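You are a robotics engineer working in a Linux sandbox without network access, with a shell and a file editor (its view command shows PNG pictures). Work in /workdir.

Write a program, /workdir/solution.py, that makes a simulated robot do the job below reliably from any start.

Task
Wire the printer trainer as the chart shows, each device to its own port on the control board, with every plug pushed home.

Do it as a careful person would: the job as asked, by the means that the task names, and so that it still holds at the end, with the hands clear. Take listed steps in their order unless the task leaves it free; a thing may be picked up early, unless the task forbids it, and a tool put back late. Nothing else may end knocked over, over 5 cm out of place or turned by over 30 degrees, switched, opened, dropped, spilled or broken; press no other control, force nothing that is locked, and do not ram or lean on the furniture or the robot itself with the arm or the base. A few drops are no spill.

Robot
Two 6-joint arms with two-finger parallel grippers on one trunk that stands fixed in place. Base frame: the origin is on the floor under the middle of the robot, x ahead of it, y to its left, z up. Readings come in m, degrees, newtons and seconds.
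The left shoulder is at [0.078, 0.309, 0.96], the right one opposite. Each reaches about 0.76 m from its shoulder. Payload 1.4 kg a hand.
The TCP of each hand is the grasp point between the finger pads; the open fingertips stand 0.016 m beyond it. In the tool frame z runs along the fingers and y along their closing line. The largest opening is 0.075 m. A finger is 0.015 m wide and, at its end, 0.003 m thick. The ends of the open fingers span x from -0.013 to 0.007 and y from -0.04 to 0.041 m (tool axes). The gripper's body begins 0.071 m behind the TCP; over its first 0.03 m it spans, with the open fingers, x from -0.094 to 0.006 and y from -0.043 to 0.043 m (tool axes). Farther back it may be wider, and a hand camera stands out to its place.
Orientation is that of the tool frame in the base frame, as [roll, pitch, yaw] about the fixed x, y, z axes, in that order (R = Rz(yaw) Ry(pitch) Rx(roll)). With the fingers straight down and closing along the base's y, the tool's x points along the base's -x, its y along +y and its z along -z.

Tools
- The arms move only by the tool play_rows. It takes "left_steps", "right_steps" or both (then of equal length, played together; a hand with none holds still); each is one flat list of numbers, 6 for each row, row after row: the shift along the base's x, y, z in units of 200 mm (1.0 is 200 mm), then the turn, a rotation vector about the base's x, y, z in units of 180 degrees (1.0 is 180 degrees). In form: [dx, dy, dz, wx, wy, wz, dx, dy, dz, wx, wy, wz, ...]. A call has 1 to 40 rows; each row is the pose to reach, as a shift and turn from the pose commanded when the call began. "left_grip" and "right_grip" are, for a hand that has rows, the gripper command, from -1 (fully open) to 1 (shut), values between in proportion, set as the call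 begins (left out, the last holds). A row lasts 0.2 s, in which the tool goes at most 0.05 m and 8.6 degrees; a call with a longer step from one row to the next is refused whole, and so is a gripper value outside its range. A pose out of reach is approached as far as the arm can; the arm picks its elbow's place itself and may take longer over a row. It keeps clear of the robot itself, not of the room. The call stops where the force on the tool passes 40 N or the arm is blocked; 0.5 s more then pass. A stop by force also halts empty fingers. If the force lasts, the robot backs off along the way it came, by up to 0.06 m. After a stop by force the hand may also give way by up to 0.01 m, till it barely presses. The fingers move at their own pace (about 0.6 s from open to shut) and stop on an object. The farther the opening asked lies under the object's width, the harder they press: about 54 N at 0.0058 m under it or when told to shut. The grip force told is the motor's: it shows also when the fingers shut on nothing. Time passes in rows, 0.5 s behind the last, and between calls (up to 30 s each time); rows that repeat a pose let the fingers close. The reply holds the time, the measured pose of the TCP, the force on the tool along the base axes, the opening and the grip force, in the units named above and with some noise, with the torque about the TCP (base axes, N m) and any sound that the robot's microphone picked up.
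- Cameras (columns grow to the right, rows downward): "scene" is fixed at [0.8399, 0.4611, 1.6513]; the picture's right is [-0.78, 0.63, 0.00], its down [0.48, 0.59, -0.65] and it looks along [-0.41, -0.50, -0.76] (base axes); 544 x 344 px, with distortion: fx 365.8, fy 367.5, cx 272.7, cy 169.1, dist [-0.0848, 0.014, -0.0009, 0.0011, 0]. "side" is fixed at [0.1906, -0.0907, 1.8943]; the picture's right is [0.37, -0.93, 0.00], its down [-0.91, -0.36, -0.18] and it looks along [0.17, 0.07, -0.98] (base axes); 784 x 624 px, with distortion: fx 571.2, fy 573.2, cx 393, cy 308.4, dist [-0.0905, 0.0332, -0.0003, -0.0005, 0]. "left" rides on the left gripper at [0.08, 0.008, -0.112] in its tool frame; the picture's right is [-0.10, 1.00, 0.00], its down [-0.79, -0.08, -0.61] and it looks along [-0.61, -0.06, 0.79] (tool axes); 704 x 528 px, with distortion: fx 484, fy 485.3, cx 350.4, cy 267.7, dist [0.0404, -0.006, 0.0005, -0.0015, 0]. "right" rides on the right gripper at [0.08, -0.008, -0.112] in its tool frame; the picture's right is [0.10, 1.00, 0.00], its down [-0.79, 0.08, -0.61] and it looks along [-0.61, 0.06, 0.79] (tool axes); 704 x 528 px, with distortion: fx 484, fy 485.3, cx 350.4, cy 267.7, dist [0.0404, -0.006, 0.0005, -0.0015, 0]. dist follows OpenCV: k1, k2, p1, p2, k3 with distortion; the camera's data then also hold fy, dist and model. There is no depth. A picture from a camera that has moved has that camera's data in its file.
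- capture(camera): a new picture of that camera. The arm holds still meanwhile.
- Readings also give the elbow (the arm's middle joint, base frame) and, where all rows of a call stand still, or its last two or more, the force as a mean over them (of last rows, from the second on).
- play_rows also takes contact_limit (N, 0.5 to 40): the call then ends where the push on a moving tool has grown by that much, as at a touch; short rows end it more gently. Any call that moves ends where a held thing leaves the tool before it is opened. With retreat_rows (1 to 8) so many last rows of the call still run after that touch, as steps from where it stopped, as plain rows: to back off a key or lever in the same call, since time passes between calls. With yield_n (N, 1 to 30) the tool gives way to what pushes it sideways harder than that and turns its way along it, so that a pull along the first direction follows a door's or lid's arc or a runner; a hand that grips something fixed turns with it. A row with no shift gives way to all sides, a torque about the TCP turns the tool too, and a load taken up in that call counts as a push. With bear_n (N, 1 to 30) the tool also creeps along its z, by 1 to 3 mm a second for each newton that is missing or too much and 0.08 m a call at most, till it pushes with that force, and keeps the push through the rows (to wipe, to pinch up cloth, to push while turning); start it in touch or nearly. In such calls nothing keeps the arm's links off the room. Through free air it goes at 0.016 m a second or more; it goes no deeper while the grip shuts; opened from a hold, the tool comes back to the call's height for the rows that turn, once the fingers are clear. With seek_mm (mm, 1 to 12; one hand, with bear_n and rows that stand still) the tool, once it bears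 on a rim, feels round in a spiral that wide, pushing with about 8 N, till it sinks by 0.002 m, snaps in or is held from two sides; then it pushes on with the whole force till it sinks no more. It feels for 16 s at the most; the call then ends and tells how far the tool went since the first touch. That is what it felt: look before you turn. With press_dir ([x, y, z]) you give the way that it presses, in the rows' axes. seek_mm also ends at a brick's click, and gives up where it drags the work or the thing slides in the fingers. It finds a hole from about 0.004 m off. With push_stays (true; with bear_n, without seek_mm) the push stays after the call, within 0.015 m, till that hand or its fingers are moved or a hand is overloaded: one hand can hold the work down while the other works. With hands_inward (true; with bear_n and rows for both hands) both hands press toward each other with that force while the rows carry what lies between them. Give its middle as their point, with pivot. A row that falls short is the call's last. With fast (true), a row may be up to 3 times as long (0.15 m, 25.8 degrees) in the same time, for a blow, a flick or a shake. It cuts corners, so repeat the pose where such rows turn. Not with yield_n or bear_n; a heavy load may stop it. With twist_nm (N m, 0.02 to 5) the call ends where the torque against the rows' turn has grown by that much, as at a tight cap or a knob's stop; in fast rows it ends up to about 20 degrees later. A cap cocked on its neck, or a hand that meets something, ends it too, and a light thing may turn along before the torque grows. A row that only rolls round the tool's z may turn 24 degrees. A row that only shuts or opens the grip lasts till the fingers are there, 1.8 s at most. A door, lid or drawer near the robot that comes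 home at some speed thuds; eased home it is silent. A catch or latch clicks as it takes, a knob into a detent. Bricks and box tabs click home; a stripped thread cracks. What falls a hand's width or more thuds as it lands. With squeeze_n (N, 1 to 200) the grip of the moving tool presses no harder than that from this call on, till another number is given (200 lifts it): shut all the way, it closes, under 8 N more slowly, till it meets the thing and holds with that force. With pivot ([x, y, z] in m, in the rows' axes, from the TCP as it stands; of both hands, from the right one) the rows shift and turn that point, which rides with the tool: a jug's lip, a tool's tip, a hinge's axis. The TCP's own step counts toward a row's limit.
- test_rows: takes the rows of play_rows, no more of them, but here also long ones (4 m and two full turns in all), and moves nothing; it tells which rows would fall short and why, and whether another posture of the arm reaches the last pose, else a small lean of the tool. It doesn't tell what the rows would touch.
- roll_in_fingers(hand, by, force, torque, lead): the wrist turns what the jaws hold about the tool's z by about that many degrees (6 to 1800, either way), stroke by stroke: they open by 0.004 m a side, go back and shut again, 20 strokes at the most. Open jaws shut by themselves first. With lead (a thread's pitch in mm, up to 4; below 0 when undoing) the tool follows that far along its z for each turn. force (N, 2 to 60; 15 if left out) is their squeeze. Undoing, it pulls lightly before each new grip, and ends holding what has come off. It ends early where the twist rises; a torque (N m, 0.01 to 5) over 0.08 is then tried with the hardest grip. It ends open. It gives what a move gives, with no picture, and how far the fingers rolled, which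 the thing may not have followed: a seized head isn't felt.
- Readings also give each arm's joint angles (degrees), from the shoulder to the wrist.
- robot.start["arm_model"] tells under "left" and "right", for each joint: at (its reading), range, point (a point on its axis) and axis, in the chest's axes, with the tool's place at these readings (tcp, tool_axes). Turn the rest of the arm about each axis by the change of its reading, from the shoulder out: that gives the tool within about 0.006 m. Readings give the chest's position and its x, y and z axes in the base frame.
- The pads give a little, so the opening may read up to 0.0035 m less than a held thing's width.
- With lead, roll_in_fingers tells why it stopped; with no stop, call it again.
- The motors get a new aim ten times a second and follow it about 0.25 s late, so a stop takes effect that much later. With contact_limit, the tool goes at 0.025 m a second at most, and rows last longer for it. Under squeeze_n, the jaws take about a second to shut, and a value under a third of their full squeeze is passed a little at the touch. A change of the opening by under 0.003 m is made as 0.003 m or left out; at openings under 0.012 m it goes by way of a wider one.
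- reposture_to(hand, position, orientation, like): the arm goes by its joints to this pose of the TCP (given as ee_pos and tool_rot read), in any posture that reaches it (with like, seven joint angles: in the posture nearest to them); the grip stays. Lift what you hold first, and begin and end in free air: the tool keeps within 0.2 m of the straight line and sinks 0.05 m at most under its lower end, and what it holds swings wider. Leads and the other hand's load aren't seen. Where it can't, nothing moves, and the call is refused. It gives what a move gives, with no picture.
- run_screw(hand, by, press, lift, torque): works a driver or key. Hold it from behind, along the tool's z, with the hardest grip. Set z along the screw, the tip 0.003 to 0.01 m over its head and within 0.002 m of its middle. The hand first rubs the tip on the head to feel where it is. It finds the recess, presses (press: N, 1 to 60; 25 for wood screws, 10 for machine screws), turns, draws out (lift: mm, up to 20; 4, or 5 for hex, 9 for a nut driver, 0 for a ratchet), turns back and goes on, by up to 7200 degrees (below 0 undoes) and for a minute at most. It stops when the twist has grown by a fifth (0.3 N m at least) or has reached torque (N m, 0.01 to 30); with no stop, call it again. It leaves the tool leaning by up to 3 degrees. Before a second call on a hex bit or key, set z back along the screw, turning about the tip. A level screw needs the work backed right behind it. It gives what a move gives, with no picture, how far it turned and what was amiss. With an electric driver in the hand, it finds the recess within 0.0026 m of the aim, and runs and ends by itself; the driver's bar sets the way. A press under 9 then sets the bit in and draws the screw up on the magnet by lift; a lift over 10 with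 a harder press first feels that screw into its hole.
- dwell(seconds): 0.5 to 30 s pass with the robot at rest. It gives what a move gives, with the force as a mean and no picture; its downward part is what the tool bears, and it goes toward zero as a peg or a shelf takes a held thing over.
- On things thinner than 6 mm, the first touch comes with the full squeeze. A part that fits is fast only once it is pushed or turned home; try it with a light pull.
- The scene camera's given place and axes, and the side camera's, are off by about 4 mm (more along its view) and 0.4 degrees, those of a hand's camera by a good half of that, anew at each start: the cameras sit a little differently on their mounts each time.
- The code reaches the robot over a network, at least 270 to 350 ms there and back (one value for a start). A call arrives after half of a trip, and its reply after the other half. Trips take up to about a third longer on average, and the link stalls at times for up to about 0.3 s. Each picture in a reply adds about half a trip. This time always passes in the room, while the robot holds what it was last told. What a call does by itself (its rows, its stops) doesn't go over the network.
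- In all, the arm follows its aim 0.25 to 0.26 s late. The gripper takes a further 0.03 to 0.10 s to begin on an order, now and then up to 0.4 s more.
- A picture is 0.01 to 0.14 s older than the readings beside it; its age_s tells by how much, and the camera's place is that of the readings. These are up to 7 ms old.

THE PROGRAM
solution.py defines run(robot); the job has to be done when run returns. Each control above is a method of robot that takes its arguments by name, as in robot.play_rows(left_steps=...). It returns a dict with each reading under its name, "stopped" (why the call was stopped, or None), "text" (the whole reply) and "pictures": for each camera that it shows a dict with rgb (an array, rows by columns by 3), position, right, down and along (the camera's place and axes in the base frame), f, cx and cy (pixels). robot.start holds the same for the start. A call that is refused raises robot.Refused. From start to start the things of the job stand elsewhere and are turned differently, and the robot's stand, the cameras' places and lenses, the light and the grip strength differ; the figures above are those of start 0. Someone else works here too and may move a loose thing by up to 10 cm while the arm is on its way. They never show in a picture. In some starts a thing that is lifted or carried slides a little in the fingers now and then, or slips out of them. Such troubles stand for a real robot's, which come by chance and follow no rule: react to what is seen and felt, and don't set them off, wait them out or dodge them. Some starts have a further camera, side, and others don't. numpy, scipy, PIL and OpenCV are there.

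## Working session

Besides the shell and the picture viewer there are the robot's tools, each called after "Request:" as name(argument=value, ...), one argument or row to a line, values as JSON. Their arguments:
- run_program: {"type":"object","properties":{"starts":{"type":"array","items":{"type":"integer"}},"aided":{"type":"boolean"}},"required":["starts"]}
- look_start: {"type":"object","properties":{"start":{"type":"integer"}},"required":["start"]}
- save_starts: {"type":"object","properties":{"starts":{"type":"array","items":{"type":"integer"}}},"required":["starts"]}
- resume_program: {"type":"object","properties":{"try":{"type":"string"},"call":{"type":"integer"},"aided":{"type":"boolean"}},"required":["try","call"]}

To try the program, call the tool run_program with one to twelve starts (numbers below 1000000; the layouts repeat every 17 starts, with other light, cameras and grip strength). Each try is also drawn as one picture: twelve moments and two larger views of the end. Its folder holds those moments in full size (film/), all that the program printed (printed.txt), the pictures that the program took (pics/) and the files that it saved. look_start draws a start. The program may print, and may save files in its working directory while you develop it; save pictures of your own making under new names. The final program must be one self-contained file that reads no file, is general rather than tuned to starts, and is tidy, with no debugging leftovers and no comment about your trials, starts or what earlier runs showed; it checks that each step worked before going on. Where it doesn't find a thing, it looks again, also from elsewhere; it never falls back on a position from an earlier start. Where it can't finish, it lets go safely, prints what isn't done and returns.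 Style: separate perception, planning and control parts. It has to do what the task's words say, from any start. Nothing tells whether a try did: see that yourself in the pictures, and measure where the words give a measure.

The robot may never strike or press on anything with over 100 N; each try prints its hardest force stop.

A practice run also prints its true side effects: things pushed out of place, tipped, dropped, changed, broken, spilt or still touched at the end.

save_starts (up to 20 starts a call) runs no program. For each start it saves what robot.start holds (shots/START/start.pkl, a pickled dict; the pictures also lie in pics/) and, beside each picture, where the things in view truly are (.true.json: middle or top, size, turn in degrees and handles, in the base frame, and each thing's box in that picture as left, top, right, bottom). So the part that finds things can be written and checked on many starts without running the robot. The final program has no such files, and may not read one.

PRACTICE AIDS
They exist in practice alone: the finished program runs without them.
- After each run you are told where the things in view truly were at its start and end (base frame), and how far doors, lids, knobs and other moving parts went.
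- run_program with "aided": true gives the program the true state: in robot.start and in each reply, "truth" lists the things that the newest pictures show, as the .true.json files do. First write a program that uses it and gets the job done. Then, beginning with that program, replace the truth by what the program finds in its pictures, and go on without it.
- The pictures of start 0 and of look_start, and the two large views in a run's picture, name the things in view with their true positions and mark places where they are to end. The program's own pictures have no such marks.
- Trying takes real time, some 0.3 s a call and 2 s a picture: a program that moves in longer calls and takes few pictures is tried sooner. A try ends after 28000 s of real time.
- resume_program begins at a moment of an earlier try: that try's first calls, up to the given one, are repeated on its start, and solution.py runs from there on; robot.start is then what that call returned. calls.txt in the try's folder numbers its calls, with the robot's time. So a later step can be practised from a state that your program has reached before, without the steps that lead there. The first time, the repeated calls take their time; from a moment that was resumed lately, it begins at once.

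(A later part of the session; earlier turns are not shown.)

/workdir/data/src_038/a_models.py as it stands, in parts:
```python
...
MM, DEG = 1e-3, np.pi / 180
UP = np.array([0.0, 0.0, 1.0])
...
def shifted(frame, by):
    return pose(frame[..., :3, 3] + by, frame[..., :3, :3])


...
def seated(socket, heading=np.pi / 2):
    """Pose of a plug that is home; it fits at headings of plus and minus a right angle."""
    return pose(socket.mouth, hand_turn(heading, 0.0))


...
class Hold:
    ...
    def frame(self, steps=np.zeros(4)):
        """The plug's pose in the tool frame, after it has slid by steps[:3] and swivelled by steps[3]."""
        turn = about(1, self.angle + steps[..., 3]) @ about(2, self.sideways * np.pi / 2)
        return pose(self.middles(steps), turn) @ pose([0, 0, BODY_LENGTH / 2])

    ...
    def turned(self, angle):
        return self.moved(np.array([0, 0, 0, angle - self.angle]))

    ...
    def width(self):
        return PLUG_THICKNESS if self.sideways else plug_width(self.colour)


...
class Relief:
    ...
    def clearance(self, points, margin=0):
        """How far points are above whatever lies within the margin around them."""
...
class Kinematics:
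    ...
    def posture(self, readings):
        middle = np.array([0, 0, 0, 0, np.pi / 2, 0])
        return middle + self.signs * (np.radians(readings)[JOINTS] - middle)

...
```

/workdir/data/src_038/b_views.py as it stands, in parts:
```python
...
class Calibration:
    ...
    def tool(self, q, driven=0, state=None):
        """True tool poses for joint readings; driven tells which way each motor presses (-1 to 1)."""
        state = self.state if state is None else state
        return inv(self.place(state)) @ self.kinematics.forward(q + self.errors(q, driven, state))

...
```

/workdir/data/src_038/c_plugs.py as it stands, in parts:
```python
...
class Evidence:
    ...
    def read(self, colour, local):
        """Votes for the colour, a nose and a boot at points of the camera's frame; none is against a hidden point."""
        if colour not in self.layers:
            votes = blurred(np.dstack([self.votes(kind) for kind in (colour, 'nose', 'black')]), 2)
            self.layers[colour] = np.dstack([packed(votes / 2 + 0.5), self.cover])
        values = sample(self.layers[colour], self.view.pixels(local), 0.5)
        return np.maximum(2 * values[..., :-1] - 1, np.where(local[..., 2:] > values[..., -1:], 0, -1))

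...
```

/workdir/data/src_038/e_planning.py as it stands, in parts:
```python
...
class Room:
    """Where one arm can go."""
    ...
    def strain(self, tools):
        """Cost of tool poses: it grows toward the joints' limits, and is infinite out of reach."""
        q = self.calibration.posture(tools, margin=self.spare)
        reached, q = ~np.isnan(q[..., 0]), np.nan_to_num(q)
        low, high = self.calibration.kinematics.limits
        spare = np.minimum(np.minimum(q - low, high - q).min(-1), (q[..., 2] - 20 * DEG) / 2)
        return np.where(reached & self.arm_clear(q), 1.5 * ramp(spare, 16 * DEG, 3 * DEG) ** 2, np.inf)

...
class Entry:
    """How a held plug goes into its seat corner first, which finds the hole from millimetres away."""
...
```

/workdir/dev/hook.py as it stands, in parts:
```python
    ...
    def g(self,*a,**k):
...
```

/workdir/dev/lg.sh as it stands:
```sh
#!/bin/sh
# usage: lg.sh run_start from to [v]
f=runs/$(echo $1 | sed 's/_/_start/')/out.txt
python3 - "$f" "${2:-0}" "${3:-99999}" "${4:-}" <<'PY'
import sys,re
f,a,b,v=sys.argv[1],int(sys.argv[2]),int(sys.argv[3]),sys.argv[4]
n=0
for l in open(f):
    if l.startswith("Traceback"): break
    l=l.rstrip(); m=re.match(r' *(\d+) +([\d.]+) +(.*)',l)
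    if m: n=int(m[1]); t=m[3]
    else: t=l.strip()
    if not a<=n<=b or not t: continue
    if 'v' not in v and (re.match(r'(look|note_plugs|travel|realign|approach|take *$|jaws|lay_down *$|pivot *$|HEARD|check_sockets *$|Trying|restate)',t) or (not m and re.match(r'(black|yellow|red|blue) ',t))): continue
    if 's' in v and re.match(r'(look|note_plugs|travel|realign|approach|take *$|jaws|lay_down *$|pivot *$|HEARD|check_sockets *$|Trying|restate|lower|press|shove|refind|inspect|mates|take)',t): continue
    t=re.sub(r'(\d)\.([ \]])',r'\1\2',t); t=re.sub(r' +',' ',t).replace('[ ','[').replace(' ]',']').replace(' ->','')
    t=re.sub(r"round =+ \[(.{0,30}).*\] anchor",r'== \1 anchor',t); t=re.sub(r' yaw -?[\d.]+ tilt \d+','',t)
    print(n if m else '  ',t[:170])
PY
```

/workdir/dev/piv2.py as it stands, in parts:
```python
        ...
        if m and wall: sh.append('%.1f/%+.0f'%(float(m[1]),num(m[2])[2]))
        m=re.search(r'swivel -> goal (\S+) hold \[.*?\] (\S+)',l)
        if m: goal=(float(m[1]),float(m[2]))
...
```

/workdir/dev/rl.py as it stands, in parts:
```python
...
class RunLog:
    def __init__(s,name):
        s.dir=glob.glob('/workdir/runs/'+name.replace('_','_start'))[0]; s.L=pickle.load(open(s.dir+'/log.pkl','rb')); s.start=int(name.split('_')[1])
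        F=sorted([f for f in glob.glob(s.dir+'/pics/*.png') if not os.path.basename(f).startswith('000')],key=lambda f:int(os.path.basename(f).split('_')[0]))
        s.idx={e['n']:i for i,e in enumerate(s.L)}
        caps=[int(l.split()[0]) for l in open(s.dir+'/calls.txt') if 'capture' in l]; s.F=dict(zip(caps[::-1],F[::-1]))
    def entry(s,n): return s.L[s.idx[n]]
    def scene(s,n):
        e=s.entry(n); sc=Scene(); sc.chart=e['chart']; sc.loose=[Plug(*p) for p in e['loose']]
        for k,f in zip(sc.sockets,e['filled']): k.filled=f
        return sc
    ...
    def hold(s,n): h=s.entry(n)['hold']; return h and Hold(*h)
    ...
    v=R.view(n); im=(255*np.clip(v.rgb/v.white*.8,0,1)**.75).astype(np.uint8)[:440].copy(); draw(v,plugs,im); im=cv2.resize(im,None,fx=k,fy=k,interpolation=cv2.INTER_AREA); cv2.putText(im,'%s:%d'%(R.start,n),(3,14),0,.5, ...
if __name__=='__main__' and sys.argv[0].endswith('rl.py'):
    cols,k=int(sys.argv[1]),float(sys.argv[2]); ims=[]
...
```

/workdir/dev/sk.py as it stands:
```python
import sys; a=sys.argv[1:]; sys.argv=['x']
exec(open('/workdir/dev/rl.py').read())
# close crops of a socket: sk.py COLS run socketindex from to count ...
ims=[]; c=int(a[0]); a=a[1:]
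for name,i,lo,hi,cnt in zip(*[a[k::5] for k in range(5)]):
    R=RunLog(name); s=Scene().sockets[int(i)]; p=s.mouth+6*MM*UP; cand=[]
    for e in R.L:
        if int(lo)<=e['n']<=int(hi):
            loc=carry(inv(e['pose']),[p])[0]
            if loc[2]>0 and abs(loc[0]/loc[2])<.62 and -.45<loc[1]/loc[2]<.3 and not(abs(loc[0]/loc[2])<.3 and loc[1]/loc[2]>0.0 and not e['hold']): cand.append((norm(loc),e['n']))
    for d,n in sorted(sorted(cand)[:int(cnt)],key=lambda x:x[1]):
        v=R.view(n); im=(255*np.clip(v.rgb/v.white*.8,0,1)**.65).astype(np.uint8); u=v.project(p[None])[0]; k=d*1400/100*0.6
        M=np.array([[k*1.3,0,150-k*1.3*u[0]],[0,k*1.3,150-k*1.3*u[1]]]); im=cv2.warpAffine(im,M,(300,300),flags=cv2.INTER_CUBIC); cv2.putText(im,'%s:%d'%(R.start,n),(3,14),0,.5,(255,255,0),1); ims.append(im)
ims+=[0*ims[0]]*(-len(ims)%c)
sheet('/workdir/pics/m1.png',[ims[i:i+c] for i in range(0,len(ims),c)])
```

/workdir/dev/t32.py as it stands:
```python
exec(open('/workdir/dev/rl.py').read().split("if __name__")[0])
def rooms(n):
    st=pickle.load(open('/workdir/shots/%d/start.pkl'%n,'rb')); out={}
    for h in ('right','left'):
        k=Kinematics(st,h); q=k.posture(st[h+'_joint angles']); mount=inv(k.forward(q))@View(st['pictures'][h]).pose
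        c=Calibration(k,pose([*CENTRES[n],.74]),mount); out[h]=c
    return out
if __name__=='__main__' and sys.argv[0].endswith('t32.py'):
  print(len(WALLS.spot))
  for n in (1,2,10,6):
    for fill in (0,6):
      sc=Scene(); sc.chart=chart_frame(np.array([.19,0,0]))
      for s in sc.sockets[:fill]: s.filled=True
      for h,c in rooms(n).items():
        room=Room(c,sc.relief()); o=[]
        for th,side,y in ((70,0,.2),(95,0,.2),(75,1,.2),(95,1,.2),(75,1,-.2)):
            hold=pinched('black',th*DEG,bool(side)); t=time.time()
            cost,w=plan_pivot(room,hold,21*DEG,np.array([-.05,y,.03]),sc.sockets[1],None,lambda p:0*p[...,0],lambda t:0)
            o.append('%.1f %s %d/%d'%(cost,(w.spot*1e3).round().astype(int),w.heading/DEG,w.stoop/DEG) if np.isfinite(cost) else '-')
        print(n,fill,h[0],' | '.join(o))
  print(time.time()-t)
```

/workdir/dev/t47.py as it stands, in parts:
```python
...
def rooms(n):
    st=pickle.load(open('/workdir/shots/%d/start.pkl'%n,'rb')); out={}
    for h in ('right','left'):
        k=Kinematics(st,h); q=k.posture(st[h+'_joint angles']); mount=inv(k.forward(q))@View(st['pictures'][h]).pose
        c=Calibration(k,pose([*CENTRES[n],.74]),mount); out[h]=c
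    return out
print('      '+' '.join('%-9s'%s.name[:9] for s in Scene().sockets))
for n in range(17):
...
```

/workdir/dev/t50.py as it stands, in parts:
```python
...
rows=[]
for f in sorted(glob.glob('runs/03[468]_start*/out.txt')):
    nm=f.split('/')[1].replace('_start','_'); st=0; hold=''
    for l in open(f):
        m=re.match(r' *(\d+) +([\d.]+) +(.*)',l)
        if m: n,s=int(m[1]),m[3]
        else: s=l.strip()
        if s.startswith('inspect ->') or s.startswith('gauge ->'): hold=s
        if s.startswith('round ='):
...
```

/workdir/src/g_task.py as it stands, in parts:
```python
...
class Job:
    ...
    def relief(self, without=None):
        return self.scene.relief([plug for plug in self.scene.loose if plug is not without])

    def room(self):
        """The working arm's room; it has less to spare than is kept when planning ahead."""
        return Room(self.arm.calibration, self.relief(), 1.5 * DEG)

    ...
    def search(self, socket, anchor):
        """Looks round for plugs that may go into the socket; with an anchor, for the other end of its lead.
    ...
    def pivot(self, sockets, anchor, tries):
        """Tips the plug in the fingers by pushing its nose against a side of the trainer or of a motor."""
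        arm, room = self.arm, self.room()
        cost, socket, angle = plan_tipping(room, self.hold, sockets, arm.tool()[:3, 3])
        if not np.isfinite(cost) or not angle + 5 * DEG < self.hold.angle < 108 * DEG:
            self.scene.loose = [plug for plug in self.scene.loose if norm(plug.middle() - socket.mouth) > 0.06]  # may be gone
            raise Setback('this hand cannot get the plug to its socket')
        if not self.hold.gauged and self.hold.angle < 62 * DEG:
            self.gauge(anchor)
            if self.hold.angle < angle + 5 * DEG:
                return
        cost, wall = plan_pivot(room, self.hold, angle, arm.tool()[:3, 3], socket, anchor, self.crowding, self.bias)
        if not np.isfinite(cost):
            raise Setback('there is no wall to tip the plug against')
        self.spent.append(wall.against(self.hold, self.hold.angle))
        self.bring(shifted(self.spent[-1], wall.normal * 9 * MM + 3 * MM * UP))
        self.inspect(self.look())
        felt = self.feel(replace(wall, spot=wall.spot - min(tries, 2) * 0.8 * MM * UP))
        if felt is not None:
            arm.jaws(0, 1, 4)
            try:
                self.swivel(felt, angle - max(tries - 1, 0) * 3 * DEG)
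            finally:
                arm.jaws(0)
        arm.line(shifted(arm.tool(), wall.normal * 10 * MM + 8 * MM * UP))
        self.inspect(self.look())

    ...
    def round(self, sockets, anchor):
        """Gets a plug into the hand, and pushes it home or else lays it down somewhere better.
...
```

```bash
cd /workdir && cat > dev/t51.py <<'E'
import sys,re; a=sys.argv[1:]; sys.argv=['x']
exec(open('/workdir/dev/t47.py').read().split("print('      '")[0])
def room_at(R,n,spare=1.5*DEG,hand=None):
    e=R.entry(n); c=rooms(R.start%17)[hand or e['hand']]
    for x in R.L:
        if x['n']<=n and x['hand']==(hand or e['hand']): c.state,c.trainer=x['state'],x['trainer']
    sc=R.scene(n); return Room(c,sc.relief(sc.loose),spare),sc
if __name__=='__main__' and a:
 for f in sorted(sum((glob.glob('/workdir/runs/'+x+'_start*/out.txt') for x in a),[])):
  nm=f.split('/')[-2].replace('_start','_'); R=None; gauged=False
  for l in open(f):
    m=re.match(r' *(\d+) +([\d.]+) +(.*)',l)
    if not m: continue
    n,s=int(m[1]),m[3]
    if s.startswith('round ='): names=re.findall(r"'(.*?)'",s); gauged=False; goal=''
    if s.startswith('swivel ->'): goal=s.split()[3]
    if s.startswith('gauge ->'): gauged=True; g=s
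    if 'cannot get the plug' in s and s.startswith('!!') and gauged:
        R=R or RunLog(nm); k=max(x for x in R.idx if x<=n); room,sc=room_at(R,k); h=R.hold(k)
        m=re.search(r'\[(.*?)\] +(-?[\d.]+)',g); h=replace(h,middle=np.array(m[1].split(),float)*MM,angle=float(m[2])*DEG)
        if h.angle>60*DEG: continue
        print(nm,n,R.entry(k)['hand'],names,'goal',goal,g[9:])
        for so in sc.sockets:
          if so.name in names:
            for turn in (np.pi/2,-np.pi/2):
                o=''
                for t in range(3,46,3):
                    hh=h.turned(t*DEG); seat=seated(so,turn); tool=seat@inv(hh.frame()); land=Entry(hh,seat).landing
                    o+=('S' if not np.isfinite(room.strain(tool[None])[0]) else 'L' if not np.isfinite(room.strain(shifted(land,.025*UP)[None])[0]) else 'c' if room.clearance(np.array([tool,land]),hh.width()).min()<=0 else '.')
                    if abs(t-h.angle/DEG)<=1.5: o=o[:-1]+'<'+o[-1]+'>'; q=room.calibration.posture(np.array([tool,shifted(land,.025*UP)]),margin=-1); cl=room.clearance(np.array([tool,land]),hh.width())
                print('     ',so.name,o,np.round(q/DEG).tolist(),np.round(cl*1e3,1))
 print(room.calibration.kinematics.limits/DEG)
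E
python3 dev/t51.py 038 036 2>&1 | cut -c1-200
```

```text
036_35 983 left ['port STOP'] goal 21 hold [-6.3  0.  18.9] 11.7 G
      port STOP SSS<S>SSSSSSSSSSS [[nan, nan, nan, nan, nan, nan], [-36.0, 43.0, 82.0, 45.0, 89.0, -128.0]] [11.3  5. ]
      port STOP SSL<L>......ccccc [[-38.0, 65.0, 45.0, 66.0, 102.0, 50.0], [-46.0, 72.0, 25.0, 80.0, 79.0, 45.0]] [11.3 18.9]
036_36 1284 right ['port STOP'] goal 15 hold [-9.3  0.3  7.3] 22.5 side G
      port STOP SSSSSS<S><S>SSSSSSS [[nan, nan, nan, nan, nan, nan], [-7.0, 15.0, 125.0, 48.0, 75.0, 168.0]] [-4.1  6. ]
      port STOP .ccccc<c><c>cccSSSS [[5.0, 5.0, 149.0, -3.0, 92.0, 6.0], [-7.0, 10.0, 132.0, 23.0, 72.0, -1.0]] [-4.1  5.8]
038_52 802 right ['EXTRUDER'] goal 37 hold [-4.4  1.2 19.8] 29.0 G
      EXTRUDER SSSSSSSLL<L>..... [[28.0, 66.0, 45.0, 51.0, 63.0, -64.0], [35.0, 74.0, 20.0, 70.0, 83.0, -62.0]] [ 8.1 18.7]
      EXTRUDER SSSSSSSSS<S>SSSSS [[nan, nan, nan, nan, nan, nan], [nan, nan, nan, nan, nan, nan]] [ 8.1 18.3]
038_52 849 right ['EXTRUDER'] goal 37 hold [-4.6  0.9 20.6] 27.6 G
      EXTRUDER SSSSSSSL<L>L..... [[29.0, 68.0, 40.0, 56.0, 65.0, -63.0], [nan, nan, nan, nan, nan, nan]] [11.5 20. ]
      EXTRUDER SSSSSSSS<S>SSSSSS [[nan, nan, nan, nan, nan, nan], [nan, nan, nan, nan, nan, nan]] [11.5 19.7]
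038_53 1955 right ['port Z', 'port E'] goal 21 hold [-11.6  -0.9   7.7] 19.3 side G
      port Z SSSSS<S>SSSSSSSSS [[19.0, 27.0, 117.0, 49.0, 85.0, -161.0], [9.0, 14.0, 127.0, 41.0, 72.0, -174.0]] [-1.9  6. ]
      port Z .cccc<c>ccccSSSSS [[22.0, 12.0, 139.0, 8.0, 97.0, 22.0], [9.0, 10.0, 133.0, 20.0, 75.0, 15.0]] [-1.9  7.3]
      port E SSSSS<S>SSSSSSSSS [[11.0, 25.0, 119.0, 48.0, 87.0, -168.0], [nan, nan, nan, nan, nan, nan]] [-1.9  6. ]
      port E .cccc<c>ccccSSSSS [[14.0, 10.0, 142.0, 6.0, 94.0, 14.0], [1.0, 9.0, 133.0, 23.0, 73.0, 6.0]] [-1.9  7.3]
038_56 175 right ['X MOTOR'] goal 21 hold [-3.8  0.5 18.9] 24.7 G
      X MOTOR SLL....<.>....... [[21.0, 58.0, 59.0, 53.0, 67.0, -65.0], [28.0, 56.0, 56.0, 57.0, 88.0, -61.0]] [ 8.7 18.9]
      X MOTOR L.SSSSS<S>SSSSSSS [[nan, nan, nan, nan, nan, nan], [24.0, 52.0, 63.0, 59.0, 99.0, 118.0]] [ 8.7 18.8]
038_56 240 left ['X MOTOR'] goal  hold [-4.  -0.1  9. ] 24.7 G
      X MOTOR SSSSSSS<S>SSSSSSS [[nan, nan, nan, nan, nan, nan], [nan, nan, nan, nan, nan, nan]] [-0.4  9.1]
      X MOTOR SSSSSSS<S>SSSSSSL [[nan, nan, nan, nan, nan, nan], [nan, nan, nan, nan, nan, nan]] [-0.4  9.1]
038_57 335 right ['Y MOTOR'] goal 21 hold [-16.1  -0.2  13.9] 48.9 G
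      Y MOTOR ccccc..cccccccc [[nan, nan, nan, nan, nan, nan], [nan, nan, nan, nan, nan, nan]] [-0.4  9.1]
      Y MOTOR ccccc..cSSSSSSS [[nan, nan, nan, nan, nan, nan], [nan, nan, nan, nan, nan, nan]] [-0.4  9.1]
038_57 1102 right ['port X', 'port Y', 'port Z', 'port E'] goal 15 hold [-4.1  0.8  7.5] 18.2 G
      port X ...cc<c>ccccccccc [[48.0, 39.0, 95.0, 29.0, 76.0, -39.0], [55.0, 44.0, 79.0, 49.0, 95.0, -35.0]] [-1.2  8.7]
      port X SSSSS<S>SSSSSSSSS [[50.0, 51.0, 74.0, 67.0, 99.0, 144.0], [48.0, 31.0, 101.0, 40.0, 95.0, 141.0]] [-1.2  8.5]
      port Y ...cc<c>ccccccccc [[44.0, 34.0, 104.0, 26.0, 75.0, -43.0], [52.0, 37.0, 91.0, 43.0, 94.0, -38.0]] [-1.2  8.7]
      port Y SSSSS<S>SSSSSSSSS [[47.0, 44.0, 86.0, 60.0, 100.0, 140.0], [44.0, 26.0, 110.0, 36.0, 94.0, 137.0]] [-1.2  8.5]
      port Z ...cc<c>ccccccccc [[39.0, 29.0, 112.0, 24.0, 74.0, -48.0], [48.0, 31.0, 101.0, 39.0, 94.0, -42.0]] [-1.2  8.7]
      port Z SSSSS<S>SSSSSSSSS [[43.0, 38.0, 96.0, 55.0, 101.0, 136.0], [39.0, 21.0, 117.0, 33.0, 94.0, 132.0]] [-1.2  8.5]
      port E ...cc<c>ccccccccc [[34.0, 26.0, 118.0, 23.0, 73.0, -53.0], [44.0, 26.0, 110.0, 35.0, 94.0, -46.0]] [-1.2  8.7]
      port E SSSSS<S>SSSSSSSSS [[38.0, 34.0, 105.0, 50.0, 102.0, 131.0], [33.0, 16.0, 123.0, 31.0, 93.0, 126.0]] [-1.2  8.5]
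038_57 1380 left ['Y MOTOR'] goal 21 hold [-2.7 -0.7  8.8] 22.9 G
      Y MOTOR SSSSSSS<S>SSSSSSS [[nan, nan, nan, nan, nan, nan], [nan, nan, nan, nan, nan, nan]] [-0.2  8.8]
      Y MOTOR SSSSSSS<S>SSSSSLL [[nan, nan, nan, nan, nan, nan], [nan, nan, nan, nan, nan, nan]] [-0.2  9. ]
038_58 770 left ['Z MOTOR'] goal 21 hold [-11.5  -0.   13. ] 10.2 G
      Z MOTOR L.<S>SSSSSSSSSSSS [[-25.0, 73.0, 30.0, 80.0, 84.0, -114.0], [-20.0, 50.0, 71.0, 48.0, 97.0, -110.0]] [ 5.  14.4]
      Z MOTOR SL<L>........cccc [[-25.0, 70.0, 38.0, 68.0, 100.0, 65.0], [-32.0, 75.0, 22.0, 80.0, 80.0, 60.0]] [ 5.  14.4]
038_58 1249 left ['port Z'] goal 37 hold [-3.1  0.2 12.2] 51.1 side G
      port Z SSSSSSSSSSSSSSS [[-25.0, 70.0, 38.0, 68.0, 100.0, 65.0], [-32.0, 75.0, 22.0, 80.0, 80.0, 60.0]] [ 5.  14.4]
      port Z SSLLLLLLLLL.... [[-25.0, 70.0, 38.0, 68.0, 100.0, 65.0], [-32.0, 75.0, 22.0, 80.0, 80.0, 60.0]] [ 5.  14.4]
038_58 1302 left ['port Z'] goal 21 hold [-11.    0.3  13.5] 16.8 G
      port Z SSSSS<S>SSSSSSSSS [[nan, nan, nan, nan, nan, nan], [-40.0, 53.0, 62.0, 59.0, 86.0, -130.0]] [ 4.  14.6]
      port Z SSLLL<L>.....cccc [[-39.0, 60.0, 56.0, 52.0, 106.0, 50.0], [-46.0, 72.0, 26.0, 76.0, 86.0, 47.0]] [ 4.  14.5]
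038_58 1348 left ['port Z'] goal 28 hold [-7.3 -0.3 20.3] 15.3 G
      port Z SSSS<S>SSSSSSSSSS [[nan, nan, nan, nan, nan, nan], [-39.0, 49.0, 68.0, 55.0, 88.0, -129.0]] [12.   8.6]
      port Z SSLL<L>L.......cc [[-40.0, 63.0, 49.0, 59.0, 103.0, 50.0], [nan, nan, nan, nan, nan, nan]] [12.   8.7]
038_59 723 right ['port Y'] goal 21 hold [-7.5 -0.7  6.7] 20.7 G
      port Y .ccccc<c>cccccccc [[30.0, 24.0, 120.0, 25.0, 72.0, -61.0], [40.0, 23.0, 114.0, 35.0, 93.0, -54.0]] [-3.5  7. ]
      port Y SSSSSS<S>SSSSSSSS [[37.0, 35.0, 102.0, 55.0, 107.0, 127.0], [32.0, 18.0, 121.0, 36.0, 97.0, 121.0]] [-3.5  7.2]
038_59 1178 left ['port Y'] goal 21 hold [-2.  -0.3  9.1] 4.9 G
      port Y S<S>SSSSSSSSSSSSS [[-51.0, 60.0, 56.0, 71.0, 89.0, -143.0], [-49.0, 39.0, 90.0, 38.0, 94.0, -141.0]] [ 2.2 -8.3]
      port Y S<L>LLLLccccccccc [[-54.0, 70.0, 36.0, 72.0, 96.0, 34.0], [nan, nan, nan, nan, nan, nan]] [ 2.2 -8.2]
038_59 1335 left ['port Y'] goal 21 hold [-7.1 -0.6 19.1] 9.6 G
      port Y SS<S>SSSSSSSSSSSS [[-52.0, 65.0, 44.0, 81.0, 87.0, -144.0], [-50.0, 40.0, 85.0, 45.0, 92.0, -143.0]] [11.8  4.2]
      port Y SL<L>LLL......... [[-53.0, 63.0, 48.0, 64.0, 98.0, 35.0], [nan, nan, nan, nan, nan, nan]] [11.8  4.4]
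038_63 264 right ['port X', 'port Z', 'port E'] goal 21 hold [-9.1  0.5  7.8] 43.9 G
      port X .ccccccccccccc<c> [[23.0, 28.0, 127.0, 6.0, 48.0, -58.0], [33.0, 19.0, 122.0, 18.0, 70.0, -56.0]] [-10.9   3.1]
      port X SSSSSSSSSSSSSS<S> [[47.0, 62.0, 63.0, 93.0, 118.0, 148.0], [45.0, 38.0, 91.0, 68.0, 114.0, 142.0]] [-6.4  2.9]
      port Z .ccccccccccccc<c> [[9.0, 26.0, 129.0, 19.0, 45.0, -76.0], [20.0, 14.0, 130.0, 21.0, 66.0, -69.0]] [-6.4  3.1]
      port Z LccSSSSSSSSSSS<S> [[39.0, 49.0, 89.0, 77.0, 122.0, 140.0], [35.0, 28.0, 109.0, 57.0, 116.0, 132.0]] [-10.9   2.9]
      port E .ccccccccccccc<c> [[2.0, 26.0, 127.0, 27.0, 44.0, -87.0], [12.0, 12.0, 131.0, 25.0, 64.0, -77.0]] [-6.4  3.1]
      port E LcccccSSSSSSSS<S> [[34.0, 44.0, 98.0, 70.0, 125.0, 135.0], [29.0, 23.0, 116.0, 51.0, 117.0, 125.0]] [-6.4  2.9]
038_63 1571 left ['FAN'] goal  hold [ 1.4 -0.5 12.3] 18.8 G
      FAN SSSSS<S>SSSSSSSSS [[nan, nan, nan, nan, nan, nan], [-45.0, 47.0, 74.0, 49.0, 82.0, -138.0]] [ 5.2 12.8]
      FAN SSSLL<L>......... [[-44.0, 62.0, 51.0, 52.0, 104.0, 43.0], [-52.0, 74.0, 22.0, 74.0, 82.0, 39.0]] [ 5.2 13. ]
038_65 143 left ['X MOTOR'] goal 21 hold [-9.   0.2 18. ] 7.3 G
      X MOTOR S<S>SSSSSSSSSSSSS [[-40.0, 66.0, 44.0, 79.0, 82.0, -130.0], [-37.0, 44.0, 83.0, 45.0, 91.0, -127.0]] [10.9 19.1]
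      X MOTOR S<L>LLL.......... [[-43.0, 71.0, 35.0, 75.0, 91.0, 47.0], [nan, nan, nan, nan, nan, nan]] [10.9 19. ]
038_65 758 left ['port STOP'] goal 21 hold [-5.7  0.3 17.7] 19.0 G
      port STOP SSSSS<S>SSSSSSSSS [[nan, nan, nan, nan, nan, nan], [-56.0, 50.0, 67.0, 61.0, 76.0, -148.0]] [9.5 7.1]
      port STOP SSSLL<L>L...ccccc [[-54.0, 60.0, 55.0, 56.0, 97.0, 35.0], [nan, nan, nan, nan, nan, nan]] [ 9.5 18. ]
038_65 808 left ['port STOP'] goal 21 hold [-8.   0.2 14.3] 16.0 G
      port STOP SSSS<S>SSSSSSSSSS [[nan, nan, nan, nan, nan, nan], [-56.0, 48.0, 72.0, 55.0, 77.0, -147.0]] [ 6.  13.4]
      port STOP SSSL<L>L....ccccc [[-54.0, 64.0, 48.0, 61.0, 96.0, 35.0], [nan, nan, nan, nan, nan, nan]] [ 6.  14.6]
038_65 858 left ['port STOP'] goal 28 hold [-5.7 -0.2 19.8] 9.1 G
      port STOP SS<S>SSSSSSSSSSSS [[nan, nan, nan, nan, nan, nan], [-54.0, 43.0, 82.0, 45.0, 81.0, -145.0]] [12.7  4.1]
      port STOP SS<S>LLLL....cccc [[-56.0, 79.0, 16.0, 83.0, 92.0, 34.0], [nan, nan, nan, nan, nan, nan]] [12.7 19.6]
038_67 136 right ['X MOTOR'] goal 28 hold [-3.9 -0.2 17. ] 19.1 G
      X MOTOR SSSSS<L>L........ [[27.0, 71.0, 33.0, 66.0, 74.0, -63.0], [nan, nan, nan, nan, nan, nan]] [ 7.9 18. ]
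      X MOTOR SSSSS<S>SSSSSSSSS [[nan, nan, nan, nan, nan, nan], [27.0, 57.0, 55.0, 61.0, 94.0, 116.0]] [ 7.9 18.1]
038_67 988 right ['FAN'] goal 22 hold [-8.4 -0.2 13.5] 22.3 G
      FAN SSSSSS<S>SS...ccc [[nan, nan, nan, nan, nan, nan], [nan, nan, nan, nan, nan, nan]] [ 4.2 13.4]
      FAN SSSSSS<S>SSSSSSSS [[nan, nan, nan, nan, nan, nan], [34.0, 65.0, 40.0, 66.0, 100.0, 124.0]] [ 4.2 13.5]
[[-148.  -88.    2.  -88.    2. -118.]
 [ 173.  118.  175.   88.  178.  118.]]
```

```bash
cd /workdir && sh dev/lg.sh 038_51 455 530 | cut -c1-150; sh dev/lg.sh 038_51 1765 1830 | cut -c1-150
```

```text
457 lower off [-0.3 -1 -0.6] F [-0.9 -0.1 2.5]
461 inspect hold [1.9 -0.8 9.6] 80.5 G q50.79 tip [-80.7 -3.7 60.7] gap 16.0 [err [0.2 -0 -0.1]]
461 take gap 16.0
466 inspect hold [2 -1 9.4] 82.3 G q42.74 tip [-101.5 206.7 7.4] gap 16.0 [err [-0.4 2.1 0.5]]
467 shove 3.0 off [-0.6 2.2 -1.6] [90 -35 -1] F [2.9 6.4 -2.6]
468 feel 2.3 wall [-102 200 6] 90
470 shove 2.2 off [-1.9 0.3 -2.1] [91 -35 -0] F [4.8 6.2 -2.1]
471 shove 2.3 off [-1.9 -0.8 -2.7] [90 -33 0] F [0.1 2.3 -3.8]
472 shove 2.1 off [2.9 3.1 0.1] [90 -20 -1] F [-4.6 -2 1.1]
473 shove 2.6 off [1.3 1.3 -0.3] [90 -16 -1] F [-5.2 -3.1 0.5]
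474 shove 2.9 off [2.7 1.5 -0.1] [90 -8 -0] F [-5.4 -3.1 0]
475 shove 3.1 off [3.5 2.5 -1.9] [90 -0 -1] F [-4.7 -3.1 1]
476 shove 3.5 off [-1.5 -28.1 0.4] [89 7 1] F [-5.5 -6.3 -0.2]
476 swivel goal 21 hold [-9.7 -1 17.2] -3.7
479 inspect hold [-6.2 -1.1 10.5] 50.3 q43.45 tip [-102 178.1 26.6] gap 16.0 [err [0.5 0.1 2.5]]
484 shove 0.0 off [1.3 2.3 17.8] [89 7 2] F [1.9 2.8 7.5]
484 sink 18 True
486 inspect hold [-6.3 -1 10.8] 47.4 G q47.34 tip [-106.7 173.9 14.2] gap 16.0 [err [-0.1 0.6 1.6]]
486 gauge hold [-6.3 -1 10.8] 47.4 G
490 inspect hold [-6.3 -1.2 10.6] 49.9 G q45.55 tip [-116.5 211.4 16] gap 16.0 [err [0.3 -0.1 2]]
491 shove 3.0 off [-4.1 -1.2 -0.6] [90 -7 0] F [4.6 9 -0.6]
492 feel -1.4 wall [-121 200 5] 90
494 shove 2.2 off [1.1 3.7 -3.6] [90 -8 -1] F [6.9 9.4 -3.9]
495 shove 3.0 off [0.6 3.5 -4.3] [90 -8 -1] F [6.4 9.7 -3.4]
496 shove 3.8 off [1 3.4 -4.6] [90 -9 -1] F [5 8.9 -3.2]
497 shove 4.5 off [0.7 3.1 -4.7] [90 -9 -1] F [5.8 12.4 -3.7]
498 shove 5.2 off [-0.2 3 -5.2] [90 -8 -0] F [6.9 12.8 -3.7]
499 shove 5.5 off [0.4 3.1 -6.3] [90 -8 -0] F [7.3 13.1 -3.7]
500 shove 5.5 off [0.1 3.7 -5.2] [90 -8 -0] F [6.5 13.2 -3.8]
501 shove 5.5 off [0.6 3.5 -5.3] [90 -8 -0] F [5.8 12.5 -3.5]
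502 shove 5.5 off [-0.2 2.8 -3.5] [90 -8 -0] F [5.8 13 -3.9]
503 shove 5.5 off [1.1 3.6 -4.9] [90 -8 -1] F [5.4 12.3 -3.8]
503 swivel goal 21 hold [-6.2 -1.2 10.6] 51.9
506 inspect hold [-6.5 -1.3 10.4] 50.5 q46.33 tip [-120.6 211.8 12.7] gap 16.0 [err [0.4 -0.1 2.1]]
510 shove 0.0 off [-0.7 1.1 16.6] [90 -8 -0] F [-2.8 -2.8 8.7]
510 sink 23 True
512 inspect hold [-6.6 -1.3 10.4] 49.6 G q46.61 tip [-75.6 220.6 1.6] gap 16.0 [err [-0.6 0.7 1]]
512 gauge hold [-6.6 -1.3 10.4] 49.6 G
517 inspect hold [-6.6 -1.3 10.4] 49.9 G q45.95 tip [-67.1 211 8.5] gap 16.0 [err [0.7 -0.2 1.7]]
518 shove 3.0 off [-0.7 2.7 0.6] [105 -8 -0] F [7.2 9.7 -1]
519 feel 2.6 wall [-65 200 4] 90
521 shove 2.2 off [-1.6 3.5 -1.2] [105 -8 -0] F [7.6 10.2 -1.8]
522 shove 3.0 off [-1 3.1 -0.8] [105 -8 -0] F [7.2 9.9 -3.5]
523 shove 3.7 off [-1.1 2.9 -1.3] [105 -8 -0] F [2.1 7.5 -2.9]
524 shove 4.3 off [-1 3.5 -2] [105 -8 -0] F [7 11.8 -2.7]
525 shove 5.1 off [-0.2 3.4 -2.4] [105 -8 -1] F [5.9 11 -3.9]
526 shove 5.5 off [0.3 3 -2.5] [105 -8 -0] F [5.6 12.2 -3.8]
527 shove 5.5 off [0.2 3.3 -3.2] [105 -8 -0] F [6.3 12.1 -2.9]
528 shove 5.5 off [2 3.2 -4] [105 -8 -1] F [7.9 13.1 -4.1]
529 shove 5.5 off [1.8 3.4 -4.7] [105 -8 -1] F [5.4 11.6 -4.4]
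530 shove 5.5 off [1.8 3.2 -5] [105 -8 -1] F [7.7 13 -3.8]
530 swivel goal 18 hold [-6.5 -1.3 10.3] 51.9
1765 inspect hold [-1.1 -1.2 7.9] 92.3 q45.39 tip [-118.5 159 47] gap 12.1 [no truth]
1765 take gap 12.1
1769 inspect hold [-0.6 -1.2 8] 93.8 q41.00 tip [-122.3 213.1 2.5] gap 12.1 [no truth]
1770 shove 3.0 off [1.5 1.6 -0.1] [90 -37 0] F [2.4 3.5 -1.2]
1771 feel 2.0 wall [-121 200 6] 90
1773 shove 2.2 off [-0.2 0.4 -4.2] [90 -36 0] F [5 6.9 -3.5]
1774 shove 2.4 off [-2.5 2.4 -5.4] [90 -36 0] F [4.4 7.5 -3.2]
1775 shove 2.9 off [-3.2 -1 -6.2] [90 -36 1] F [4.8 6.5 -2.6]
1776 shove 2.9 off [0 -1.3 -5.3] [89 -32 1] F [-4.4 -0.5 2]
1777 shove 2.7 off [1.2 1.2 -5.7] [90 -18 0] F [-4.2 -1.7 1.9]
1778 shove 3.0 off [-0.6 -1.3 -5.3] [90 -9 0] F [-3.9 -2.8 1.4]
1779 shove 2.8 off [-0 -1.2 -3.7] [89 0 -0] F [-6.3 -3.8 -0.5]
1779 swivel goal 21 hold [-6.6 -1.2 14.3] 22.8
1782 inspect hold [-9.3 -0.8 10.1] 40.8 q42.73 tip [-123.4 208.1 15.8] gap 12.1 [no truth]
1787 shove 0.0 off [-1.1 -0.6 16.7] [88 -2 -0] F [-0.8 1.3 12.9]
1787 sink 19 True
1789 inspect hold [-10.4 -1.1 11.8] 40.7 G q42.42 tip [-135.8 224.7 1.5] gap 12.1 [no truth]
1789 gauge hold [-10.4 -1.1 11.8] 40.7 G
1794 inspect hold [-10.4 -1.1 11.8] 40.3 G q41.32 tip [-125.2 206.8 1.8] gap 12.1 [no truth]
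1795 shove 3.0 off [-3 2.8 -1.6] [90 -1 -0] F [4.3 10.8 -0.1]
1796 feel 3.0 wall [-121 200 5] 90
1798 shove 2.2 off [-2.8 3.7 -6.1] [90 -1 -0] F [2.3 7.9 -3.8]
1799 shove 3.0 off [-2.5 3.3 -7.8] [90 -1 -0] F [2.8 7.8 -4.2]
1800 shove 3.7 off [-1.5 3.6 -8.2] [90 -1 -1] F [0.5 8.6 -5.3]
1801 shove 4.5 off [-1.3 3.7 -7.7] [90 -1 -1] F [4 11.4 -4.2]
1802 shove 5.2 off [-1 3.5 -7.6] [90 -1 -0] F [5.2 12.1 -3]
1803 shove 5.5 off [-0.9 3.2 -7.6] [90 -1 -1] F [2.9 11.5 -4.7]
1804 shove 5.5 off [-0.9 3 -7.7] [90 -1 -1] F [2.8 11.3 -5.2]
1805 shove 5.5 off [-0.9 3.3 -8.1] [90 -1 -1] F [3.7 10.8 -4.1]
1806 shove 5.5 off [-0.6 3.6 -7.7] [90 -1 -1] F [5.6 14.1 -2.7]
1807 shove 5.5 off [-0.6 3.2 -7.8] [90 -1 -1] F [4.8 12.8 -4.5]
1807 swivel goal 15 hold [-10.1 -1.1 11.9] 44.3
1810 inspect hold [-10.4 -1.1 11.8] 41.5 q42.25 tip [-121.7 213.5 4.3] gap 12.1 [no truth]
1814 shove 0.0 off [-0.5 0.2 16] [90 -1 -0] F [1.5 3.3 12.6]
1814 sink 16 True
1816 inspect hold [-10.6 -1.1 12] 41.2 G q42.43 tip [-170.1 188.6 1.6] gap 12.1 [no truth]
1816 gauge hold [-10.6 -1.1 12] 41.2 G
1820 inspect hold [-10.6 -1 12] 40.5 G q41.64 tip [-86 207 1.5] gap 12.1 [no truth]
1821 shove 3.0 off [-0.8 3.7 -0.8] [90 -1 -1] F [5.4 11.9 0.5]
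1822 feel 4.0 wall [-84 200 4] 90
1824 shove 2.2 off [-0.7 3.3 -4.5] [90 -1 -1] F [0.4 4.7 -3.4]
1825 shove 2.9 off [-0.7 3.6 -6.3] [90 -1 -1] F [4.2 8.2 -3.6]
1826 shove 3.6 off [-0.5 3.9 -7.8] [90 -1 -1] F [8 11.9 -2.9]
1827 shove 4.4 off [-0.3 3.5 -7.4] [90 -1 -1] F [7.6 12.4 -3.4]
1828 shove 5.1 off [0.1 3.8 -7.8] [90 -1 -1] F [8.6 13.4 -2.1]
1829 shove 5.5 off [0.4 3.3 -7.1] [90 -1 -1] F [2.4 11.1 -4.6]
1830 shove 5.5 off [0 3 -7.3] [90 -1 -1] F [1.4 8.7 -5.4]
```

```bash
cd /workdir && grep -h "check_socket ->" runs/038_start63/out.txt | sed -n 12,24p | cut -c1-170; sh dev/lg.sh 038_63 1489 1585 | cut -c1-150 | grep -v "press\|shove"; python3 dev/sk.py 8 038_63 11 1300 1500 16
```

```text
1241 2821.0      check_socket -> port FAN 0.63/-0.5 filled [no truth]
1310 2986.4      check_socket -> FAN 0.40/1.5 0.38/2.0 0.39/2.0 0.45/2.0 0.48/2.0 0.48/2.0 filled [no truth]
1407 3201.1      check_socket -> port HEAT 0.60/-1.0 filled [no truth]
1460 3309.5      check_socket -> HEATER 0.47/-1.0 filled [no truth]
1475 3353.9    check_socket -> Y MOTOR 0.03/1.0 0.19/0.0 0.23/0.0 0.21/0.0 0.29/-0.5 filled [err [-0.  -0.   0.3] yaw -179.0 tilt 0]
1477 3359.9    check_socket -> port STOP 0.38/1.5 0.35/1.5 filled [err [-0.1  0.  -1.8] yaw 0.0 tilt 2]
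1489 3415.0    check_socket -> FAN 0.39/2.5 0.41/2.5 0.44/2.5 0.43/2.5 0.48/2.5 0.48/2.5 filled PROUD [no truth]
1589 3610.6    check_socket -> Y MOTOR 0.05/0.5 0.29/-0.5 filled [err [-0.  -0.   0.3] yaw -179.0 tilt 0]
1595 3627.8    check_socket -> port STOP 0.58/2.5 0.52/2.0 0.55/2.0 0.59/1.5 filled [err [-0.1  0.  -1.8] yaw 0.0 tilt 2]
1606 3666.3    check_socket -> port FAN -0.29/7.0 -0.24/7.0 -0.24/7.0 -0.24/7.0 -0.24/7.0 -0.24/7.0 EMPTY [no truth]
1669 3804.3      check_socket -> port FAN 0.62/0.0 filled [no truth]
1743 3957.8      check_socket -> port FAN 0.31/0.0 filled [no truth]
1752 3984.5    check_socket -> port Y 0.59/1.5 0.60/-0.5 filled [err [-0.1  0.   0.2] yaw 179.0 tilt 1]
1489 check_socket FAN 0.39/2.5 0.41/2.5 0.44/2.5 0.43/2.5 0.48/2.5 0.48/2.5 filled PROUD [no truth]
1489 check_sockets port X:* X MOTOR:* port Y:* Y MOTOR:* port Z:* Z MOTOR:* port E:* EXTRUDER:* port STOP:* END STOP:* port FAN:* FAN:*! port HEAT:* H
1489 == 'FAN' anchor port FAN
1489 choose_move left UNPLUG cost 10.6 hold [-0.4 0 13.2] 21.0
1499 lower off [-1.3 0.1 -1.2] F [-5.2 3.7 1.8]
1503 inspect hold [0.7 0.2 14] 20.6 G q37.95 tip [23.6 110.9 53.3] gap 12.2 [no truth]
1503 take gap 12.2
1503 unplug True
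1508 sweep 1
1513 inspect hold [0.7 -0.1 13.8] 21.3 G q42.27 tip [32.5 113.1 47.6] gap 11.9 [no truth]
1518 lower off [0.8 -0.8 -1.8] F [-0.6 -1 4]
1519 enter FAN False [-8.7 -13.3 -1.1] slid 3 [13.1 8.7]
1525 sink 35 True
1527 inspect hold [-1.4 -0.7 17] 21.6 G q35.20 tip [4.9 86.2 12.9] gap 11.9 [no truth]
1527 gauge hold [-1.4 -0.7 17] 21.6 G
1531 sweep 2
1536 inspect hold [-1.3 -0.8 16.9] 22.5 G q30.81 tip [32 110.5 45.4] gap 11.9 [no truth]
1539 lower off [-2.3 1.8 -4.3] F [-7.3 9 0.3]
1541 enter FAN False [-7.6 -29 -3.3] slid 5 [28.7 7.5]
1547 sink 31 True
1549 inspect hold [-1.1 -0.3 16.5] 21.7 G q43.14 tip [2.9 68.2 12.9] gap 11.9 [no truth]
1549 gauge hold [-1.1 -0.3 16.5] 21.7 G
1553 sweep 3
1558 inspect hold [-1 -0.1 16.5] 21.7 G q39.14 tip [28.9 119.8 35.9] gap 11.9 [no truth]
1562 lower off [-4.9 8 -9.2] F [-5.3 7.5 0.6]
1563 enter FAN False [-7.1 10 -9.7] slid 3 [-10.3 7]
1569 sink 26 True
1571 inspect hold [1.4 -0.5 12.3] 18.8 G q38.91 tip [-2.6 129.6 13.2] gap 11.9 [no truth]
1571 gauge hold [1.4 -0.5 12.3] 18.8 G
1571 !! pivot this hand cannot get the plug to its socket
1573 sink 11 True
1578 sink 35 False
1580 lay_down blue [-89 170 29] [58 48 -3] q0.00/ [no truth]
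1580 == 'FAN' anchor port FAN
1582 !! search a plug has come out
```

View /workdir/pics/m1.png

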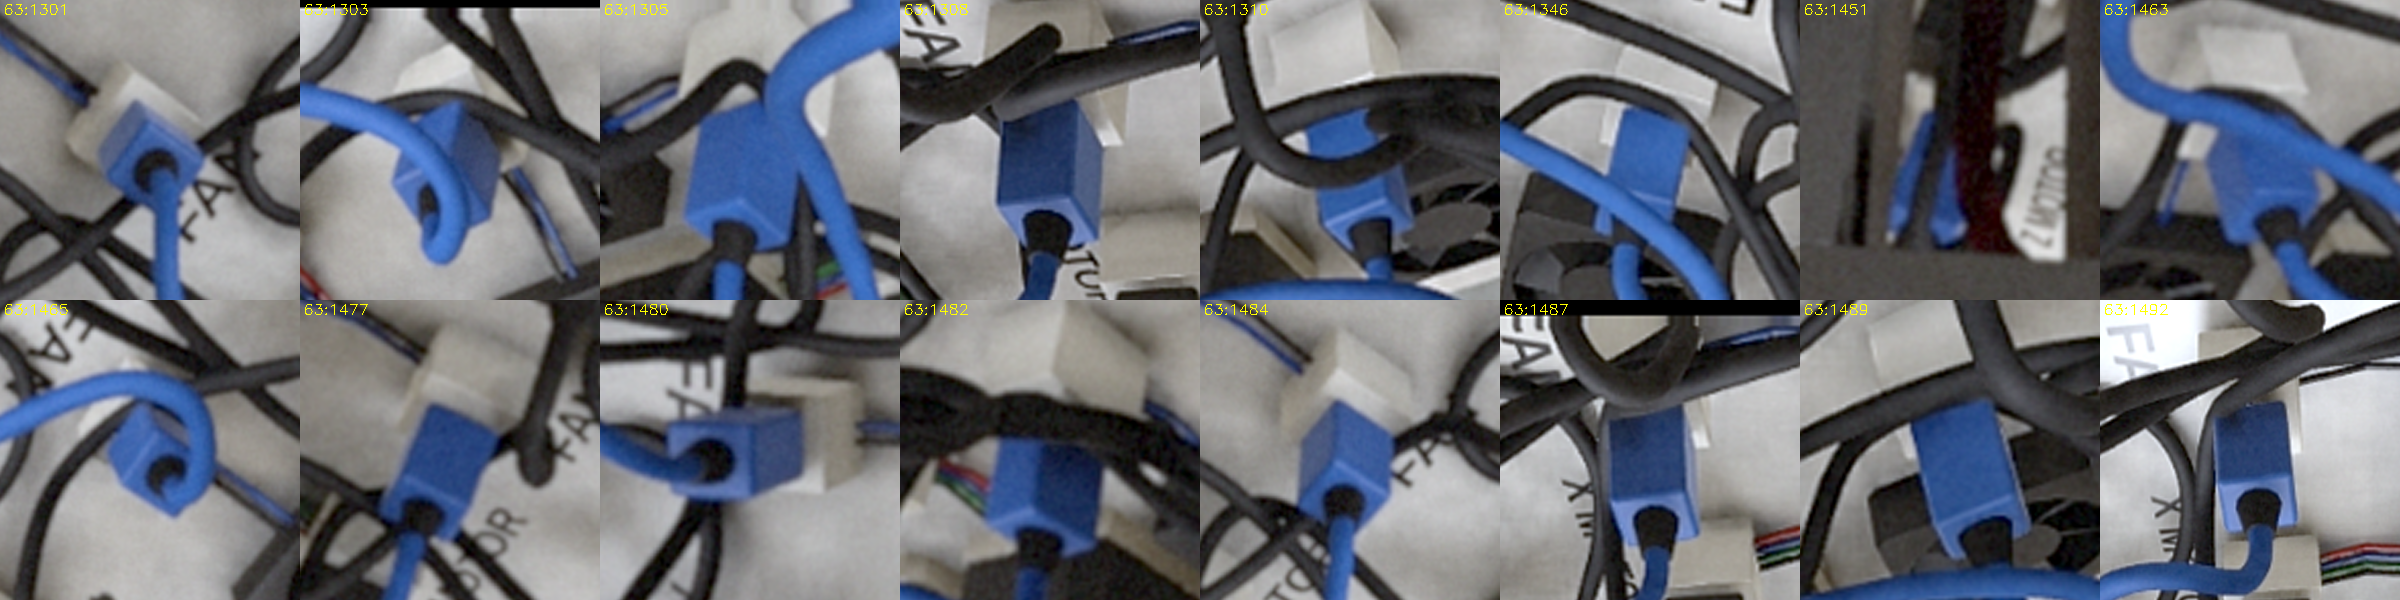

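```bash
cd /workdir && cat > dev/t52.py <<'E'
import re,glob,sys
from collections import Counter
first=Counter(); 
for f in sorted(glob.glob('runs/%s_start*/out.txt'%sys.argv[1])):
    for l in open(f):
        if 'check_socket ->' not in l: continue
        v=re.findall(r'(-?\d\.\d\d)/(-?\d\.\d)',l); m=re.search(r'err \[ *(\S+) +(\S+) +([^\s\]]+)',l)
        if 'EMPTY' in l: continue
        t=round(-float(m[3])+.25) if m else None
        rel=l.index('check_socket')>16
        if rel: first[(t,float(v[0][1]))]+=1
        if max(float(x[1]) for x in v)>1.2 or (t or 0)>0: print(f[9:-8],l[:5],'rel' if rel else 'all',l.split('->')[1].split(v[0][0])[0],' '.join('%s/%s'%x for x in v),'TRUE',t)
print(sorted(first.items(),key=lambda x:(str(x[0][0]),x[0][1])))
E
python3 dev/t52.py 038
```

```text
start51 1419  rel  port STOP  0.62/1.5 0.59/1.5 TRUE 1
start51 1445  all  EXTRUDER  0.46/1.5 0.45/1.5 TRUE 0
start52  263  rel  X MOTOR  0.10/0.0 0.51/3.0 0.55/1.0 TRUE 0
start52 1772  all  Z MOTOR  0.73/1.5 0.73/0.0 TRUE 0
start53  589  rel  port E  0.68/2.5 0.69/1.0 TRUE 0
start55  154  rel  X MOTOR  0.67/1.0 TRUE 2
start55 1090  all  X MOTOR  0.36/2.5 0.43/2.5 0.36/1.5 TRUE 2
start56 1521  all  port X  0.83/2.0 0.73/2.0 0.65/2.0 0.67/2.0 0.63/2.5 0.63/2.5 TRUE 1
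start57 1682  rel  port X  0.80/1.0 TRUE 1
start58 1462  rel  port Z  0.54/1.5 0.50/1.5 TRUE 2
start59 1502  rel  port Y  0.77/1.5 0.72/0.5 TRUE 0
start59 2107  rel  FAN  0.12/2.0 0.24/1.5 0.34/1.5 TRUE None
start63 1310  rel  FAN  0.40/1.5 0.38/2.0 0.39/2.0 0.45/2.0 0.48/2.0 0.48/2.0 TRUE None
start63 1477  all  port STOP  0.38/1.5 0.35/1.5 TRUE 2
start63 1489  all  FAN  0.39/2.5 0.41/2.5 0.44/2.5 0.43/2.5 0.48/2.5 0.48/2.5 TRUE None
start63 1595  all  port STOP  0.58/2.5 0.52/2.0 0.55/2.0 0.59/1.5 TRUE 2
start63 1752  all  port Y  0.59/1.5 0.60/-0.5 TRUE 0
start63 1754  all  port STOP  0.45/1.5 0.49/1.5 TRUE 2
start65 1848  all  port X  0.68/1.5 0.66/1.5 TRUE 0
start65 1850  all  port FAN  0.51/2.0 0.61/0.5 TRUE None
start67  886  rel  port FAN  0.35/2.0 0.43/-0.5 TRUE None
[((-1, -0.5), 1), ((0, -1.5), 3), ((0, -1.0), 13), ((0, -0.5), 28), ((0, 0.0), 38), ((0, 0.5), 56), ((0, 1.0), 10), ((0, 1.5), 1), ((0, 2.5), 1), ((1, 1.0), 1), ((1, 1.5), 1), ((2, 1.0), 1), ((2, 1.5), 1), ((None, -1.5), 2), ((None, -1.0), 6), ((None, -0.5), 13), ((None, 0.0), 14), ((None, 0.5), 4), ((None, 1.0), 2), ((None, 1.5), 1), ((None, 2.0), 2)]
```

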